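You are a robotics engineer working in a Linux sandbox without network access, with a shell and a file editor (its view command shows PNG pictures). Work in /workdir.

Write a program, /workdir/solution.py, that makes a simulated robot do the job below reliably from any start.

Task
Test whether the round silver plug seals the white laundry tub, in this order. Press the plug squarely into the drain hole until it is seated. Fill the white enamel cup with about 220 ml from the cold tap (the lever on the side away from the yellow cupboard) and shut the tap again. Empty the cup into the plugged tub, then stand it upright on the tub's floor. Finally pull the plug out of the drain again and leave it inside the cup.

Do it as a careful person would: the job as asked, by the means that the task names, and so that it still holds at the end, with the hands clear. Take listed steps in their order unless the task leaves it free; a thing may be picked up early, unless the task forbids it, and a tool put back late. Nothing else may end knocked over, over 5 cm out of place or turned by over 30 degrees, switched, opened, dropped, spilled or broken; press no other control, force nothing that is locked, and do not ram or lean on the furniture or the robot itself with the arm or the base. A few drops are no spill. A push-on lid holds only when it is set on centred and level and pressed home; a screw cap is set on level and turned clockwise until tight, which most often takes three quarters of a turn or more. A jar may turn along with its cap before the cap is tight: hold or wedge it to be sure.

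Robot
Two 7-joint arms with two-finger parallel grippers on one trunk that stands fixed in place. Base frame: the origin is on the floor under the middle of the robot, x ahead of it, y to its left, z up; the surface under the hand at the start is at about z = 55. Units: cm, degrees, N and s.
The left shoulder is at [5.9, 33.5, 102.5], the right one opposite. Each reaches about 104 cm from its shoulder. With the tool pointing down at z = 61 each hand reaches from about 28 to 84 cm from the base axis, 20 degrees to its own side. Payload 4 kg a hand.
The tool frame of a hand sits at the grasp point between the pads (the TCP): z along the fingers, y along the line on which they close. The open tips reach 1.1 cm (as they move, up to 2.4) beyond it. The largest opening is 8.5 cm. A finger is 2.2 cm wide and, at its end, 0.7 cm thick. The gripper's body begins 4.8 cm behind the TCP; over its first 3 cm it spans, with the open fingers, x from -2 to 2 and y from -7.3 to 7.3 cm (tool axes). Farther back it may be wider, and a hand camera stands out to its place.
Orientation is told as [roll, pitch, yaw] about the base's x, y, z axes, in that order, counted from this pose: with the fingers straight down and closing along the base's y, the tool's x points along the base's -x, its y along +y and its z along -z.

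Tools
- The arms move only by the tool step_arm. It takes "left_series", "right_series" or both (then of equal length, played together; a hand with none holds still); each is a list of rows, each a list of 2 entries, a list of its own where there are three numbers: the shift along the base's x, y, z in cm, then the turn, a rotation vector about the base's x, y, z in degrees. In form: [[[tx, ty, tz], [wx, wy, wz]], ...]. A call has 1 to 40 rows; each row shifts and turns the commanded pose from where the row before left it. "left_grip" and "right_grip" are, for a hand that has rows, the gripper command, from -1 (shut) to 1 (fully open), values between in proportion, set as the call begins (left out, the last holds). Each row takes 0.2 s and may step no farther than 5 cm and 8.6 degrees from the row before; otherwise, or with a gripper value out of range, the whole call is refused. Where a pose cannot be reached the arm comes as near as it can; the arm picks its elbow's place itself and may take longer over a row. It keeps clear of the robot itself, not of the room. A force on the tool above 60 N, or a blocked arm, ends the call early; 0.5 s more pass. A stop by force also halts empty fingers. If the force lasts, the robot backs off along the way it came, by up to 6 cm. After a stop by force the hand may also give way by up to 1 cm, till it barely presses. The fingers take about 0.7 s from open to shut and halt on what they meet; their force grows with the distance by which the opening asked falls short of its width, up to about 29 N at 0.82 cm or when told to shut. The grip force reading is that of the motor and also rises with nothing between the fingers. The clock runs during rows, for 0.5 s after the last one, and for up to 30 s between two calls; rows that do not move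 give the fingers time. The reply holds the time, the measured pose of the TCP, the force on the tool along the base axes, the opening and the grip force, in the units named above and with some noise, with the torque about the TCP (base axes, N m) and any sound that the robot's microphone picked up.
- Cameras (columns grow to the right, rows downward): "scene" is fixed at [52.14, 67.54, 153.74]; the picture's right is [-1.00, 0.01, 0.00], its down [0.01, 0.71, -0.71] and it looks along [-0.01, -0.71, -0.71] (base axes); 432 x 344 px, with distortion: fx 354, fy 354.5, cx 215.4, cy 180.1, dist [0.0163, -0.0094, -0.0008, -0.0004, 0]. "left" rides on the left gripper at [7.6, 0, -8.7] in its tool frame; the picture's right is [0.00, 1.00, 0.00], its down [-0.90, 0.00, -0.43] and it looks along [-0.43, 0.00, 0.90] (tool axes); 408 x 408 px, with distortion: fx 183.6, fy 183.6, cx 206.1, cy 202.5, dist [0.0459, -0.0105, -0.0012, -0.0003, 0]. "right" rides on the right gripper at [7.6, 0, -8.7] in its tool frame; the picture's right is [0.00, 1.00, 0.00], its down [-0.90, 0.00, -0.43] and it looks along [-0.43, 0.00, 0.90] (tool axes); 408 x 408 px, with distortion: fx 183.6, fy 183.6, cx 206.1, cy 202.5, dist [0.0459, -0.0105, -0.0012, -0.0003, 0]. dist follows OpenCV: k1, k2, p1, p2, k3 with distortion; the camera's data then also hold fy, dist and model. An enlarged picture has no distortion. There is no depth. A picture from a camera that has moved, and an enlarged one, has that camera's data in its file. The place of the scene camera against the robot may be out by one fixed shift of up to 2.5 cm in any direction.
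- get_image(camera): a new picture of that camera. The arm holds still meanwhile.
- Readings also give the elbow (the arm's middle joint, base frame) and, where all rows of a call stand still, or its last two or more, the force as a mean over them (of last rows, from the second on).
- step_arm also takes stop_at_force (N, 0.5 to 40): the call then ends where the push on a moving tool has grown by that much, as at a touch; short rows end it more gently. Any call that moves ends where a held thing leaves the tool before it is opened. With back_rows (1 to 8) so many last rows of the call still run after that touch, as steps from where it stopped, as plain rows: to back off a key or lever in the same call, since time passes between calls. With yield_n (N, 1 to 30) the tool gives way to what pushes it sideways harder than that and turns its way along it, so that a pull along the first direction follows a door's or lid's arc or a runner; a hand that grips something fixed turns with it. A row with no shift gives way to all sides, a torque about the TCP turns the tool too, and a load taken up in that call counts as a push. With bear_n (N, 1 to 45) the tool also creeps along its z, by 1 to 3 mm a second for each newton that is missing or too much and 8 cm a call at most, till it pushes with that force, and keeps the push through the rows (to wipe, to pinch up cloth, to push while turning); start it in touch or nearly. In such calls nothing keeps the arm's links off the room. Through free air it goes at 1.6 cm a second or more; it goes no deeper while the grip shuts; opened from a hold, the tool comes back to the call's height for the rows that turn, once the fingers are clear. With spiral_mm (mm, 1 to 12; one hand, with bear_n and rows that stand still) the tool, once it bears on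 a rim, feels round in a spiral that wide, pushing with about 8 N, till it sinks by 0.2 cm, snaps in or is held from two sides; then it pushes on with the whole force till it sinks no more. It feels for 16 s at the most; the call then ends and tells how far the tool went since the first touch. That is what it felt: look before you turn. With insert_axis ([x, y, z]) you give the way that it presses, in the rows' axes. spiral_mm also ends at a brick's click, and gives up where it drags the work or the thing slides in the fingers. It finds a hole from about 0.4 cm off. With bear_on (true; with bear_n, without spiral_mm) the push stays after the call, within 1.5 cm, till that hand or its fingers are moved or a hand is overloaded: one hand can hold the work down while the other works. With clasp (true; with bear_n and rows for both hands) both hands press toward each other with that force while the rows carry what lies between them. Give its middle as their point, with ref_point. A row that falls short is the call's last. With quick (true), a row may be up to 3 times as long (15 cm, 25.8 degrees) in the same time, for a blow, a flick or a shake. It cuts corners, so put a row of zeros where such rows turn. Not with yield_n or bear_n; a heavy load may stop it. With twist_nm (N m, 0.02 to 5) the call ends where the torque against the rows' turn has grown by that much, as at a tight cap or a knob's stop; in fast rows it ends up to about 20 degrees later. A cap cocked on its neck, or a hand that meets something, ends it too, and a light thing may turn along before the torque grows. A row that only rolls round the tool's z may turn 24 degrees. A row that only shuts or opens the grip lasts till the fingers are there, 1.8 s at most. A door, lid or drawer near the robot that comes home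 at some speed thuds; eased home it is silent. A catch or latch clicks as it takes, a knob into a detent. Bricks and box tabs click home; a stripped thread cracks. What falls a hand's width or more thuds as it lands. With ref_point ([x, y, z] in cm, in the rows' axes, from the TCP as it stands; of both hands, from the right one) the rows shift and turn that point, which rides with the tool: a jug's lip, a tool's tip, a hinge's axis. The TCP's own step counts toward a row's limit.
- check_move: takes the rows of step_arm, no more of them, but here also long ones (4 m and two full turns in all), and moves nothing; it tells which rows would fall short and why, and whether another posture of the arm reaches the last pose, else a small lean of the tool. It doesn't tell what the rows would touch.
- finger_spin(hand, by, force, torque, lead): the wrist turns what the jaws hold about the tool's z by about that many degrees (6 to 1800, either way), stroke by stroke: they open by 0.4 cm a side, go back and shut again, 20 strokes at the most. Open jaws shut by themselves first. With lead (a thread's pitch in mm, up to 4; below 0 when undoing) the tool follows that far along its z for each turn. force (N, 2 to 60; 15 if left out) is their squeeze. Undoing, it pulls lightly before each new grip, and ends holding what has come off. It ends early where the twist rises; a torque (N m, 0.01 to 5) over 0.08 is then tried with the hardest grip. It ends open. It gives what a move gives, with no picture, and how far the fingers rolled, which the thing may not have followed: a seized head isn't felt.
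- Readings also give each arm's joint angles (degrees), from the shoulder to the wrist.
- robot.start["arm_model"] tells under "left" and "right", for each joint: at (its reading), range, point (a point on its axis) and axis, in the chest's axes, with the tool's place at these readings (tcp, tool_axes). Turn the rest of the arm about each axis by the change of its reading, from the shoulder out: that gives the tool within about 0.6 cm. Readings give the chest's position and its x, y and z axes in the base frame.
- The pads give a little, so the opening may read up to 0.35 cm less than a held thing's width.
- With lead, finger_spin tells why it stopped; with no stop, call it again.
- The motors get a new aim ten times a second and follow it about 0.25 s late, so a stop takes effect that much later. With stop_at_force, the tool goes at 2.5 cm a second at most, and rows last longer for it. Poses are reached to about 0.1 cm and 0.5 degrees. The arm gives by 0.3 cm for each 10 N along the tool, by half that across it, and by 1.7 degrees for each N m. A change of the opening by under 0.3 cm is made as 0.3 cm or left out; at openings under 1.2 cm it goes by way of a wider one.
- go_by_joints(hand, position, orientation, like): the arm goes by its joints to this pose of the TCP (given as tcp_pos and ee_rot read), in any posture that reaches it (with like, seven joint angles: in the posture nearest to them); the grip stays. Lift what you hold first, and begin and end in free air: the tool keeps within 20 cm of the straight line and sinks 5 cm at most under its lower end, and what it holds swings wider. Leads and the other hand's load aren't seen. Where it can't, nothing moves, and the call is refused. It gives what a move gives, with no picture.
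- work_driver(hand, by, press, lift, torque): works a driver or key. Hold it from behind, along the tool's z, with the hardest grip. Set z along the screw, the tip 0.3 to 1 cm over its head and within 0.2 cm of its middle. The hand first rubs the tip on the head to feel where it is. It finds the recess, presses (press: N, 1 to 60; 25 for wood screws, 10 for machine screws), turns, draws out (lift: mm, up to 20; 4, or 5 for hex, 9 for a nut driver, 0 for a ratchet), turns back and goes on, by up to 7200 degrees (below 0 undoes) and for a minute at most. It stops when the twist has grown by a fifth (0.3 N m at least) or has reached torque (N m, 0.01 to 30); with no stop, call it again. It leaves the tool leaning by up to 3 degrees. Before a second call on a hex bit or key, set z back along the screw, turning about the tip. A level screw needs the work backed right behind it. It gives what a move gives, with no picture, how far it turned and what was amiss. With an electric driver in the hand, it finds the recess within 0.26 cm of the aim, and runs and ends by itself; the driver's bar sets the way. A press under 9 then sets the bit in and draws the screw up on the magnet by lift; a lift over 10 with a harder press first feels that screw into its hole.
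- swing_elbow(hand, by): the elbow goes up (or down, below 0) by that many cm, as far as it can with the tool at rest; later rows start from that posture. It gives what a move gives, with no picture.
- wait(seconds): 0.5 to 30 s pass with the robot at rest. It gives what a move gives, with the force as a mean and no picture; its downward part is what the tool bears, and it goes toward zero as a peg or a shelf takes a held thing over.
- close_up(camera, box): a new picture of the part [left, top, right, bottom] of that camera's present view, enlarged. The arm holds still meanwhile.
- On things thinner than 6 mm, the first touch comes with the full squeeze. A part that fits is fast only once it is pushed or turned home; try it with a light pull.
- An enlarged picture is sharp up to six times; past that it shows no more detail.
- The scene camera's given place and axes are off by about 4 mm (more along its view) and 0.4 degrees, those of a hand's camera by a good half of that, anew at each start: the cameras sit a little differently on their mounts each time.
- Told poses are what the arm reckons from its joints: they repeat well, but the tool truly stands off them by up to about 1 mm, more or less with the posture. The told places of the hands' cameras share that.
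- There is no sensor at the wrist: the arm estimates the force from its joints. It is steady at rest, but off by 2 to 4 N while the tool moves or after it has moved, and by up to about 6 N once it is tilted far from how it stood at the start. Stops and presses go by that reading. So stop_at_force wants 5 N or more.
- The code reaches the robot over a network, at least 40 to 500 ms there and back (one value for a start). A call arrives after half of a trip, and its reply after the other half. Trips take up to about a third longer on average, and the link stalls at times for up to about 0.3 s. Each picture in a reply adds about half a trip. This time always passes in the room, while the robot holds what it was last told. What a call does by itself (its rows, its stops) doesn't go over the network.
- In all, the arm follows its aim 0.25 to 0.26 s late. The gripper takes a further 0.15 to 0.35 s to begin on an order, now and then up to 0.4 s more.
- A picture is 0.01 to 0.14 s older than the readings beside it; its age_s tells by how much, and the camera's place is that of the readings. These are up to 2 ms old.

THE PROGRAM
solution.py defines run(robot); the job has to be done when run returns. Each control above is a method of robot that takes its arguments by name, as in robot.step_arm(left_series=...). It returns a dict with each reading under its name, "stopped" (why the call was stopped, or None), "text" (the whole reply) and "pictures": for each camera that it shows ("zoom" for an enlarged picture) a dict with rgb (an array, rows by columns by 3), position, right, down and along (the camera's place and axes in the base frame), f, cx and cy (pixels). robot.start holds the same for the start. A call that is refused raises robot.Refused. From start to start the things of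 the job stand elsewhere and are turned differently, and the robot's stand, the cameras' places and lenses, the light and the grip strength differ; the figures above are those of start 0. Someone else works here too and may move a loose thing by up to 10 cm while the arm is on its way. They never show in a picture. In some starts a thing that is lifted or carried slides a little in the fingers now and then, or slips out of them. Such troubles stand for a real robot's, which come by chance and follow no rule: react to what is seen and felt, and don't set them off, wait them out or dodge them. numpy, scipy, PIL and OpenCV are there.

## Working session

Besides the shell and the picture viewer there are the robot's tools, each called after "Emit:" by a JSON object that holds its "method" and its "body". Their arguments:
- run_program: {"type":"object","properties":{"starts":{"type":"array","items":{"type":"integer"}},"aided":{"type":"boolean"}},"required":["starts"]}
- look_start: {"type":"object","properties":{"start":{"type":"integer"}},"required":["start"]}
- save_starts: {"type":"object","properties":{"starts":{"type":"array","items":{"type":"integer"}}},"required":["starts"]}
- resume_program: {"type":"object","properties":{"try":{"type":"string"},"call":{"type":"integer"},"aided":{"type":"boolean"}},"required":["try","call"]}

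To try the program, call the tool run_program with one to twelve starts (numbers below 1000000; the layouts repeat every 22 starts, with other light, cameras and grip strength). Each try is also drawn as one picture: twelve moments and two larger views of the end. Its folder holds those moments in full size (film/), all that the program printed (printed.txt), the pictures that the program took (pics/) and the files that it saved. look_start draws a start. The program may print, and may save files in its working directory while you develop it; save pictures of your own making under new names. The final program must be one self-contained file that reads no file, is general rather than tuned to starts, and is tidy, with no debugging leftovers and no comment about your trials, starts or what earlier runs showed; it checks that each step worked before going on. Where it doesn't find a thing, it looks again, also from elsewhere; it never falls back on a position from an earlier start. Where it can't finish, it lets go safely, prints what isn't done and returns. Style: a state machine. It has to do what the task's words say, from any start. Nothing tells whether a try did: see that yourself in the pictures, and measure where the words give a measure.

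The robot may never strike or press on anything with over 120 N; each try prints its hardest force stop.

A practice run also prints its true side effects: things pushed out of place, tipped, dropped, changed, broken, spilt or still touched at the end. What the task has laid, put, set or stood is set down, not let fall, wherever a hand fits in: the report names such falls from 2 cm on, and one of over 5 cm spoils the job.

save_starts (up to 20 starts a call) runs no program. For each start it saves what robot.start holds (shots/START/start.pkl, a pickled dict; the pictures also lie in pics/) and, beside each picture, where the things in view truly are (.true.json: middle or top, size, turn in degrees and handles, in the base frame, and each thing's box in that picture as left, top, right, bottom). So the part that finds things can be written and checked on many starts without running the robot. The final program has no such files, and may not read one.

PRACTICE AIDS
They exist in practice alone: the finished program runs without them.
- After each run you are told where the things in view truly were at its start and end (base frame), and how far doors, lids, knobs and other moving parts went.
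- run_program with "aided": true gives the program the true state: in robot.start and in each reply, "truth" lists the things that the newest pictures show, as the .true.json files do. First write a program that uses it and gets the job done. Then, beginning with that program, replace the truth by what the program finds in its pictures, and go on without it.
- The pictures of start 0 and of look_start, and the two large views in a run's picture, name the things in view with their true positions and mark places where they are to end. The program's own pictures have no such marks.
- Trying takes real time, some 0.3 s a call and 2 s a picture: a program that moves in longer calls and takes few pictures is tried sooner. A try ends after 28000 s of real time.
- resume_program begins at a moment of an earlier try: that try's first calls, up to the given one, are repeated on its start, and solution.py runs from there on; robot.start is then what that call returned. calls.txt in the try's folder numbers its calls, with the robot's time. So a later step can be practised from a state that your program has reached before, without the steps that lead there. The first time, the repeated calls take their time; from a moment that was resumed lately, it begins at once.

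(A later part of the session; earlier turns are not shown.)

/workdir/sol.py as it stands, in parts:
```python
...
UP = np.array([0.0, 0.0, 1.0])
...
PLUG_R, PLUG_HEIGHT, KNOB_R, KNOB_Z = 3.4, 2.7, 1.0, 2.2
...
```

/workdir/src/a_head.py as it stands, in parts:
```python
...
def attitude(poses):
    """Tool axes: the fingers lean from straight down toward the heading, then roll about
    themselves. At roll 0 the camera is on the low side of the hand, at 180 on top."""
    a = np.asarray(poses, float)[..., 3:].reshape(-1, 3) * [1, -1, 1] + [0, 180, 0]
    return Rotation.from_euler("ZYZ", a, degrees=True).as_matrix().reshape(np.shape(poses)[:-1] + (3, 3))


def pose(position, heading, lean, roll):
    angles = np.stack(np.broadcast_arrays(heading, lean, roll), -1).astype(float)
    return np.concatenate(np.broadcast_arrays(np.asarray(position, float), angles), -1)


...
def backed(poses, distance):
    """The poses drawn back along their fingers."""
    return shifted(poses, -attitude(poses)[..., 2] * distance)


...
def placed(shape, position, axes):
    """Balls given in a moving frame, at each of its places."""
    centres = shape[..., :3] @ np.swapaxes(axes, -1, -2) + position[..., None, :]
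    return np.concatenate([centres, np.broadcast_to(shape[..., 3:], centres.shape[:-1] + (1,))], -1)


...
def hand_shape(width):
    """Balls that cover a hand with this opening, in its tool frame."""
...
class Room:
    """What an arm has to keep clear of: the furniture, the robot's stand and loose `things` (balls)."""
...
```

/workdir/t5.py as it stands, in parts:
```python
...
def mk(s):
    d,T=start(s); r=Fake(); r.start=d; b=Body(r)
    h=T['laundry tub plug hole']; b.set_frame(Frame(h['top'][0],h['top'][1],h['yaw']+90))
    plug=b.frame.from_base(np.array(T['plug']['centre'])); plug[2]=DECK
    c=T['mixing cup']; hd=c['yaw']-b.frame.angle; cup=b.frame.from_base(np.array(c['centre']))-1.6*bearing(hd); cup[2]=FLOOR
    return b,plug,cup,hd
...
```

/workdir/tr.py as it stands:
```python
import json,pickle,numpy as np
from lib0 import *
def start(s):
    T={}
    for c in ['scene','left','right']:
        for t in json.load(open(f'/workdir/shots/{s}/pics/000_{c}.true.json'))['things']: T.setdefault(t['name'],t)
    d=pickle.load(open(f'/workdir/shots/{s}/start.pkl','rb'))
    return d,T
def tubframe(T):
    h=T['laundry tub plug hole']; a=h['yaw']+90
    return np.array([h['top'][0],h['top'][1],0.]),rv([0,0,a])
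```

```bash
cd /workdir && cat > t9.py <<'E'
from t5 import *
np.set_printoptions(precision=2,suppress=True,linewidth=220)
b,plug,cup,hd=mk(20); room=Room(b.frame)
H=np.arange(-90,31,10); L=np.arange(30,96,10)
for width,depth,dz in((3.8,1.6,0),(3.0,1.6,0),(3.0,2.0,0),(3.0,1.6,-0.3)):
  print('width',width,'depth',depth,dz)
  for lean in L:
    row=[]
    for h in H:
        g=backed(pose(plug+(KNOB_Z+dz)*UP,h,lean,180),depth)
        gap=room.gap(placed(hand_shape(width),g[None,:3],attitude(g)[None]),headroom=4)[0]
        row.append('%5.2f/%-2d'%(gap.min(),gap.argmin()%12 if gap.argmin()<24 else gap.argmin()))
    print(lean,*row)
print('  ',*['%5d   '%h for h in H])
print(hand_shape(3.0))
E
python3 t9.py
```

```text
width 3.8 depth 1.6 0
30 -2.05/8  -1.16/8  -0.35/4  -0.61/4  -0.83/4  -1.01/4  -1.23/4  -1.50/4  -1.73/4  -1.80/5  -2.03/5  -2.19/7  -2.73/8 
40 -2.05/8  -0.94/8  -0.04/3  -0.24/4  -0.47/4  -0.65/4  -0.84/4  -1.09/4  -1.34/4  -1.53/5  -2.01/5  -2.44/5  -2.94/7 
50 -2.05/8  -0.74/8   0.08/3  -0.05/3  -0.13/3  -0.29/4  -0.45/4  -0.67/4  -0.92/4  -1.14/4  -1.62/5  -2.25/30 -3.04/7 
60 -2.05/8  -0.58/8   0.24/3   0.09/3  -0.00/3  -0.09/3  -0.16/3  -0.26/4  -0.49/4  -0.72/4  -1.08/5  -1.65/5  -2.54/7 
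70 -2.05/8  -0.46/8   0.43/3   0.27/3   0.16/3   0.07/3  -0.01/3  -0.07/3  -0.07/4  -0.29/4  -0.49/5  -1.39/6  -2.09/7 
80 -7.72/26 -7.72/26 -7.72/26 -7.72/26 -7.72/26 -7.72/26 -1.74/26 -1.03/26 -0.52/26 -0.35/26 -0.52/26 -1.35/6  -2.11/6 
90 -16.00/26 -16.00/26 -16.00/26 -16.00/26 -16.00/26 -16.00/26 -7.20/25 -1.74/25 -1.60/9  -1.60/9  -1.60/9  -1.74/25 -7.20/25
width 3.0 depth 1.6 0
30 -2.05/8  -1.16/8  -0.53/4  -0.80/4  -1.03/4  -1.21/4  -1.37/4  -1.55/4  -1.69/4  -1.88/5  -2.10/5  -2.09/5  -2.73/8 
40 -2.05/8  -0.94/8  -0.14/4  -0.41/4  -0.65/4  -0.85/4  -1.00/4  -1.17/4  -1.35/4  -1.61/5  -2.03/5  -2.45/5  -2.76/7 
50 -2.05/8  -0.74/8  -0.01/3  -0.12/3  -0.26/4  -0.46/4  -0.61/4  -0.77/4  -0.95/4  -1.15/5  -1.61/5  -2.25/30 -2.87/7 
60 -2.05/8  -0.58/8   0.14/3   0.00/3  -0.08/3  -0.12/3  -0.23/4  -0.37/4  -0.54/4  -0.71/4  -1.07/5  -1.57/5  -2.46/7 
70 -2.05/8  -0.46/8   0.31/3   0.17/3   0.06/3   0.00/3  -0.03/3  -0.04/3  -0.13/4  -0.30/4  -0.49/5  -1.00/6  -2.04/7 
80 -7.72/26 -7.72/26 -7.72/26 -7.72/26 -7.72/26 -7.72/26 -1.74/26 -1.03/26 -0.52/26 -0.35/26 -0.52/26 -1.03/26 -1.77/7 
90 -16.00/26 -16.00/26 -16.00/26 -16.00/26 -16.00/26 -16.00/26 -7.20/25 -1.74/25 -1.60/9  -1.60/9  -1.60/9  -1.74/25 -7.20/25
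width 3.0 depth 2.0 0
30 -2.05/8  -1.13/8  -0.45/4  -0.74/4  -1.01/4  -1.23/4  -1.42/4  -1.65/4  -1.91/4  -2.05/4  -1.86/4  -1.92/7  -2.90/8 
40 -2.05/8  -0.89/8  -0.28/3  -0.43/3  -0.57/4  -0.81/4  -0.99/4  -1.19/4  -1.44/4  -1.67/4  -1.77/4  -2.06/5  -2.86/7 
50 -2.05/8  -0.69/8  -0.07/3  -0.24/3  -0.36/3  -0.43/3  -0.56/4  -0.73/4  -0.96/4  -1.20/4  -1.39/4  -2.59/30 -2.72/7 
60 -2.05/8  -0.52/8   0.17/3  -0.02/3  -0.16/3  -0.25/3  -0.31/3  -0.34/3  -0.48/4  -0.72/4  -0.93/4  -1.36/5  -2.17/7 
70 -2.05/8  -0.40/8   0.43/3   0.24/3   0.08/3  -0.03/3  -0.10/3  -0.16/3  -0.18/3  -0.24/4  -0.45/4  -0.94/6  -1.74/6 
80 -7.45/26 -7.45/26 -7.45/26 -7.45/26 -7.45/26 -7.45/26 -1.45/26 -0.66/26 -0.13/26  0.03/3  -0.13/26 -0.88/6  -1.77/6 
90 -16.00/26 -16.00/26 -16.00/26 -16.00/26 -16.00/26 -16.00/26 -2.11/26 -1.62/25 -1.60/9  -1.60/9  -1.60/9  -1.62/25 -2.11/26
width 3.0 depth 1.6 -0.3
30 -2.05/8  -1.16/8  -0.40/4  -0.64/4  -0.86/4  -1.07/5  -1.26/5  -1.47/5  -1.76/5  -2.09/5  -2.38/5  -2.37/5  -2.73/8 
40 -2.05/8  -0.94/8  -0.14/10 -0.25/4  -0.47/4  -0.65/4  -0.81/5  -1.00/5  -1.29/5  -1.66/5  -2.12/5  -2.63/5  -2.76/7 
50 -2.05/8  -0.74/8   0.26/3   0.15/4  -0.07/4  -0.26/4  -0.39/4  -0.53/4  -0.74/5  -1.10/5  -1.55/5  -2.06/5  -2.87/7 
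60 -2.05/8  -0.58/8   0.40/3   0.28/3   0.21/3   0.14/4   0.00/4  -0.13/4  -0.28/4  -0.51/5  -0.93/5  -1.40/5  -2.46/7 
70 -2.05/8  -0.46/8  -0.46/26 -0.46/26 -0.46/26 -0.46/26 -0.04/26  0.26/3   0.13/4  -0.02/4  -0.31/5  -1.00/6  -2.04/7 
80 -8.92/26 -8.92/26 -8.92/26 -8.92/26 -8.92/26 -8.92/26 -1.95/26 -1.13/26 -0.60/26 -0.42/26 -0.60/26 -1.13/26 -1.95/26
90 -17.20/26 -17.20/26 -17.20/26 -17.20/26 -17.20/26 -17.20/26 -8.40/25 -2.80/9  -2.80/9  -2.80/9  -2.80/9  -2.80/9  -8.40/25
     -90      -80      -70      -60      -50      -40      -30      -20      -10        0       10       20       30   
[[ -0.7    1.85   1.93   0.45]
 [ -0.7    2.     0.63   0.6 ]
 [  0.7    1.85   1.93   0.45]
 [  0.7    2.     0.63   0.6 ]
 [  0.     2.3   -0.77   1.2 ]
 [  0.     2.4   -2.57   1.7 ]
 [  0.     3.7   -2.77   1.3 ]
 [  0.     4.85  -5.14   1.3 ]
 [  0.     5.7   -7.6    1.5 ]
 [  0.     2.5   -7.     2.6 ]
 [  7.7    0.8   -9.8    2.7 ]
 [  5.3    2.4  -15.3    3.  ]
 [ -0.7   -1.85   1.93   0.45]
 [ -0.7   -2.     0.63   0.6 ]
 [  0.7   -1.85   1.93   0.45]
 [  0.7   -2.     0.63   0.6 ]
 [  0.    -2.3   -0.77   1.2 ]
 [  0.    -2.4   -2.57   1.7 ]
 [  0.    -3.7   -2.77   1.3 ]
 [  0.    -4.85  -5.14   1.3 ]
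 [  0.    -5.7   -7.6    1.5 ]
 [  0.    -2.5   -7.     2.6 ]
 [  7.7   -0.8   -9.8    2.7 ]
 [  5.3   -2.4  -15.3    3.  ]
 [  0.     0.    -4.8    2.4 ]
 [  0.     0.    -9.5    4.  ]
 [ -3.6    0.   -10.     2.6 ]
 [  0.     0.   -13.     4.2 ]
 [  0.     0.   -17.     4.2 ]
 [  0.     0.   -21.     4.2 ]
 [  0.     0.   -25.     4.2 ]]
```

```bash
cd /workdir && for s in 0 2 4 7 8 9 10 13 16 21; do echo "== $s"; awk '/STATE stow_plug/{f=1} f' runs/020_start$s/log.txt | grep -A5 -E "stop_at_force': 6" | cut -c1-150 | grep -v STATE| tail -5; done; grep -B3 -A2 "left the tool" runs/0*/log.txt | cut -c1-200
```

```text
== 0
   #167 t442 r [-6.34 -8.16 60.89] F [-0.2  0.   1.2] w 1.99 {'stop_at_force': 6} stopped in row 28 (right hand): the force on the tool changed by as 
   #168 t444 r [-6.33 -8.22 61.01] F [-0.1  0.1  3. ] w 2.96   
   #169 t447 r [-6.36 -8.2  72.89] F [-1.7  0.2  0.6] w 3.0   
  spot cup #170 [-6.45 -8.4  55.  ] q 0.61 OK err [ 0.24 -0.12  0.  ] tilt 0 
  spot plug #170 [-6.24 -8.37 55.35] q 0.51 OK err [ 0.3   0.07 -0.05] tilt 0 
== 2
   #169 t402 l [ 6.13 10.14 60.96] F [ 0.7 -0.8  1.6] w 2.0 {'stop_at_force': 6} stopped in row 29 (left hand): the force on the tool changed by as mu
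   #170 t403 l [ 6.13 10.13 60.98] F [ 0.6 -1.3  1.1] w 2.99   
   #171 t406 l [ 6.13 10.21 72.91] F [ 0.2 -0.4 -0.2] w 2.99   
  spot cup #172 [ 6.31 10.01 55.  ] q 0.71 OK err [-0.22 -0.16  0.  ] tilt 0 
  spot plug #172 [ 6.2  10.06 55.35] q 0.38 OK err [-0.23 -0.01 -0.05] tilt 0 
== 4
   #138 t354 r [ 1.76 11.47 60.87] F [-0.3 -0.4 -0.4] w 2.07 {'stop_at_force': 6} stopped in row 29 (right hand): the force on the tool changed by as 
   #139 t355 r [ 1.71 11.49 60.96] F [1.4 0.8 2.9] w 2.93   
   #140 t359 r [ 1.64 11.46 72.82] F [ 0.3  0.3 -0.5] w 2.96   
  spot cup #141 [ 1.6  11.65 55.  ] q 0.73 OK err [0.26 0.15 0.  ] tilt 0 
  spot plug #141 [ 1.78 11.53 55.35] q 0.39 OK err [ 0.09  0.19 -0.05] tilt 0 
== 7
   #176 t433 r [-9.18 -7.86 60.9 ] F [0.4 0.1 0.2] w 1.99 {'stop_at_force': 6} stopped in row 30 (right hand): the force on the tool changed by as muc
   #177 t435 r [-9.24 -7.81 60.99] F [0.1 0.6 2. ] w 2.95   
   #178 t438 r [-9.26 -7.81 72.88] F [1.4 1.7 0.2] w 3.0   
  spot cup #179 [-9.22 -7.52 55.  ] q 0.75 OK err [-0.06  0.25  0.  ] tilt 0 
  spot plug #179 [-9.18 -7.48 55.35] q 0.46 OK err [ 0.02  0.22 -0.05] tilt 0 
== 8
   #190 t443 r [-3.6  10.34 60.87] F [-0.4  0.1  0.2] w 2.08 {'stop_at_force': 6} stopped in row 28 (right hand): the force on the tool changed by as 
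   #191 t445 r [-3.48 10.24 60.99] F [ 0.  -1.3  3.7] w 3.04   
   #192 t448 r [-3.5  10.33 72.9 ] F [ 0.2  0.8 -0.1] w 3.04   
  spot cup #193 [-3.66 10.46 55.  ] q 0.68 OK err [-0.02  0.26  0.  ] tilt 0 
  spot plug #193 [-3.45 10.27 55.35] q 0.32 OK err [ 0.03  0.04 -0.05] tilt 0 
== 9
   #171 t379 r [-12.44  -2.29  60.92] F [-0.9  0.4  2. ] w 2.0 {'stop_at_force': 6} stopped in row 28 (right hand): the force on the tool changed by a
   #172 t381 r [-12.49  -2.23  60.99] F [-0.9  0.6  4.1] w 2.97   
   #173 t384 r [-12.54  -2.25  72.87] F [-0.8  0.8 -0.2] w 2.99   
  spot cup #174 [-12.48  -2.25  55.  ] q 0.75 OK err [-0.1  -0.05  0.  ] tilt 0 
  spot plug #174 [-12.51  -2.2   55.35] q 0.35 OK err [ 0.04  0.05 -0.05] tilt 0 
== 10
   #156 t406 r [-7.8  11.37 60.96] F [-2.8  2.1  0.4] w 2.07 {'stop_at_force': 6} stopped in row 28 (right hand): the force on the tool changed by as 
   #157 t408 r [-7.84 11.34 61.01] F [-0.6  0.8  1.8] w 3.04   
   #158 t412 r [-7.89 11.33 72.89] F [-1.1  0.8  1.5] w 3.04   
  spot cup #159 [-7.64 11.14 55.  ] q 0.94 OK err [-0.14 -0.15  0.  ] tilt 0 
  spot plug #159 [-7.7  11.04 55.35] q 0.55 OK err [-0.16 -0.22 -0.05] tilt 0 
== 13
   #166 t388 r [-0.43 11.03 61.01] F [ 0.   0.1 -0.6] w 2.0 {'stop_at_force': 6} stopped in row 29 (right hand): the force on the tool changed by as m
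   #167 t390 r [-0.41 10.97 61.17] F [0.7 1.  1.7] w 2.99   
   #168 t393 r [-0.46 10.98 73.  ] F [-0.2  0.6 -1.3] w 2.99   
  spot cup #169 [-0.15 11.34 55.  ] q 0.70 OK err [-0.17 -0.04  0.  ] tilt 0 
  spot plug #169 [-0.35 11.28 55.35] q 0.33 OK err [-0.25  0.04 -0.05] tilt 0 
== 16
   #164 t378 r [-6.17 10.31 60.91] F [ 0.8  0.6 -1.4] w 2.07 {'stop_at_force': 6} stopped in row 29 (right hand): the force on the tool changed by as 
   #165 t379 r [-6.14 10.29 60.96] F [ 1.2  0.8 -0.7] w 2.97   
   #166 t382 r [-6.19 10.4  72.94] F [ 0.   0.8 -1.2] w 2.97   
  spot cup #167 [-6.36 10.38 55.  ] q 0.82 OK err [0.07 0.15 0.  ] tilt 0 
  spot plug #167 [-6.25 10.36 55.35] q 0.51 OK err [ 0.12  0.1  -0.05] tilt 0 
== 21
   #160 t385 l [  2.92 -10.42  60.81] F [-0.2  0.8  3. ] w 2.04 {'stop_at_force': 6} stopped in row 29 (left hand): the force on the tool changed by a
   #161 t388 l [  2.92 -10.5   60.96] F [0.1 0.9 4. ] w 2.96   
   #162 t391 l [  2.89 -10.41  72.77] F [0.2 1.1 1.5] w 2.99   
  spot cup #163 [  2.72 -10.15  55.  ] q 0.75 OK err [-0.1   0.09  0.  ] tilt 0 
  spot plug #163 [  2.86 -10.32  55.35] q 0.31 OK err [ 0.01  0.15 -0.05] tilt 0 
runs/020_start0/log.txt-   #106 t279 l [ 7.07  3.87 62.8 ] F [-0.2 -0.7  1.1] w 1.04   
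runs/020_start0/log.txt-  held cup #107 [ 8.81  0.74 54.88] slid [-0.1   0.11 -0.12] tilt 0 (was 0) q 0.55 err [ 0.06  0.21 -0.12] true tilt 0
runs/020_start0/log.txt-   #108 t281 l [ 7.29  4.02 67.11] F [-1.2 -0.3 -3.9] w 0.91   
runs/020_start0/log.txt:   #109 t284 l [ 6.23  0.94 73.86] F [-0.3  0.4 -1. ] w 0.0  stopped in row 9 (left hand): the held thing left the tool; the commanded pose is now the  
runs/020_start0/log.txt:SETBACK empty_cup the left hand did not get through: stopped in row 9 (left hand): the held thing left the tool; the commanded pose is now the measured one #109
runs/020_start0/log.txt-STATE recover t284 #109
runs/020_start0/log.txt-   #110 t285 l [ 6.22  0.95 73.85] F [-0.2  0.4 -1.1] w 3.0   
--
runs/020_start0/log.txt-  spot plug #148 [-0.44 -0.09 55.  ] q 0.55 OK err [0.28 0.06 0.  ] tilt 0 
runs/020_start0/log.txt-   #149 t400 r [-0.51 -0.18 59.08] F [-1.2  0.6  1.2] w 3.76 {'stop_at_force': 10}  
runs/020_start0/log.txt-   #150 t402 r [-0.51 -0.17 59.12] F [-1.1  0.7  1.8] w 2.07   
runs/020_start0/log.txt:   #151 t404 r [-0.52 -0.22 68.67] F [-1.2  0.4 -0.4] w 0.0  stopped in row 9 (right hand): the held thing left the tool; the commanded pose is now the 
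runs/020_start0/log.txt:SETBACK stow_plug the right hand did not get through: stopped in row 9 (right hand): the held thing left the tool; the commanded pose is now the measured one #151
runs/020_start0/log.txt-STATE recover t404 #151
runs/020_start0/log.txt-   #152 t406 r [-0.51 -0.21 68.69] F [-1.   0.2 -0.6] w 3.8   
--
runs/020_start9/log.txt-   #23 t43 l [23.64 13.36 89.64] F [0.6 0.7 2. ] w 2.0   
runs/020_start9/log.txt-   #24 t44 l [23.64 13.31 90.61] F [0.5 1.3 0.7] w 2.0   
runs/020_start9/log.txt-   #25 t46 l [20.82 14.58 92.52] F [0.1 1.  0.5] w 2.0   
runs/020_start9/log.txt:   #26 t48 l [12.71 13.34 92.61] F [0.3 1.  1.7] w 0.0  stopped in row 6 (left hand): the held thing left the tool; the commanded pose is now the  ['heard: thud']
runs/020_start9/log.txt:SETBACK place_plug the left hand did not get through: stopped in row 6 (left hand): the held thing left the tool; the commanded pose is now the measured one #26
runs/020_start9/log.txt-STATE recover t48 #26
runs/020_start9/log.txt-   #27 t50 l [12.69 13.33 92.66] F [0.1 1.3 1.7] w 3.81   
```

```bash
cd /workdir && awk '/STATE fill_cup t189/{f=1} /STATE empty_cup/{f=0} f' runs/020_start21/log.txt | grep -v "spot cup" | cut -c1-170; for s in 0 2 4 7 8 9 10 13 16; do awk '/STATE fill_cup/{f=1} /STATE empty_cup/{f=0} f' runs/020_start$s/log.txt | grep -v "spot cup" | grep -E "water|bear" | cut -c1-170 | tail -3; done
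```

```text
STATE fill_cup t189 #90
  engage fill_cup left #91 cpu 0.5 key [ 26.14  -7.43  97.69  12.5   80.11 180.  ] q [  18.   68.   38.   58.   44.   81. -114.]
  engage fill_cup right #95 cpu 0.3 key [-16.46   6.92  87.52 -16.54  44.2  144.81] q [ 41.  45.  -7.  91. -76.  15. 135.]
  water 0 t 204.6 taps [-0.0, 0.0, 0.0]
   #97 t209 l [26.2  -7.41 97.64] F [-2.7  1.8  6.2] w 4.05 {'stop_at_force': 10}  
   #98 t210 l [26.21 -7.7  97.62] F [ 0.9 -3.4  7.3] w 1.51   
   #99 t212 l [25.36 -7.67 97.41] F [ 3.6 -4.   7. ] w 1.48   
  water 14 t 219.4 taps [8.1, 0.0, 0.0]
  water 50 t 228.3 taps [8.4, 0.0, 0.0]
  water 88 t 237.2 taps [8.7, 0.0, -0.0]
  water 127 t 246.1 taps [8.9, 0.0, 0.0]
  water 170 t 255.0 taps [9.2, 0.0, 0.0]
  water 191 t 260.7 taps [9.3, 0.0, 0.0]
  water 208 t 264.6 taps [9.4, 0.0, 0.0]
  water 213 t 266.0 taps [9.4, 0.0, 0.0]
   #116 t268 l [25.59 -7.69 97.58] F [-7.1  0.9  5.4] w 1.45   
   #117 t271 l [26.24 -7.67 97.61] F [-14.3   2.6   6.8] w 1.48 {'bear_n': 16}  
  water 220 t 270.6 taps [0.8, 0.0, 0.0]
  water 220 t 275.5 taps [0.5, 0.0, 0.0]
   #121 t278 l [26.27 -7.68 97.63] F [-2.2  2.   6. ] w 3.96   
   #122 t281 l [19.39 -8.92 99.11] F [-0.7  2.7  5.6] w 3.96   
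   #91 t235 l [26.26 -7.34 97.59] F [-15.5   7.7   0.6] w 1.48 {'bear_n': 16}  
  water 220 t 235.1 taps [-0.0, 0.0, 0.0]
  water 220 t 240.2 taps [-0.0, 0.0, 0.0]
   #124 t280 r [26.13 -7.3  97.6 ] F [-15.7   7.6  -0.6] w 1.47 {'bear_n': 16}  
  water 217 t 279.7 taps [-0.0, 0.0, 0.0]
  water 220 t 284.7 taps [-0.0, 0.0, 0.0]
   #97 t237 r [26.33 -7.82 97.6 ] F [-15.2  -3.    2. ] w 1.48 {'bear_n': 16}  
  water 222 t 237.4 taps [-0.0, 0.0, 0.0]
  water 222 t 242.8 taps [-0.0, 0.0, 0.0]
   #107 t252 r [26.05 -7.71 97.77] F [-17.    2.6   1.1] w 1.48 {'bear_n': 16}  
  water 217 t 251.9 taps [-0.0, 0.0, -0.0]
  water 215 t 256.9 taps [-0.0, 0.0, -0.0]
   #150 t335 r [26.21 -7.09 97.59] F [-15.6   8.1  -1. ] w 1.48 {'bear_n': 16}  
  water 220 t 334.9 taps [-0.0, 0.0, 0.0]
  water 220 t 339.7 taps [-0.0, 0.0, 0.0]
   #130 t268 r [26.13 -7.16 97.69] F [-16.6   8.1   6.2] w 1.47 {'bear_n': 16}  
  water 215 t 268.4 taps [-0.0, 0.0, 0.0]
  water 215 t 273.1 taps [-0.0, 0.0, 0.0]
   #112 t278 r [26.41 -7.09 97.58] F [-18.5   6.7  -1.3] w 1.47 {'bear_n': 16}  
  water 225 t 278.5 taps [-0.0, 0.0, 0.0]
  water 225 t 283.7 taps [-0.0, 0.0, 0.0]
   #123 t273 r [26.3  -7.61 97.66] F [-16.   -3.1   0. ] w 1.47 {'bear_n': 16}  
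  water 220 t 272.6 taps [-0.0, 0.0, 0.0]
  water 220 t 277.3 taps [-0.0, 0.0, 0.0]
   #122 t260 r [26.25 -7.63 97.62] F [-15.6   1.6  -0.3] w 1.47 {'bear_n': 16}  
  water 222 t 259.9 taps [-0.0, 0.0, 0.0]
  water 220 t 264.6 taps [-0.0, 0.0, 0.0]
```

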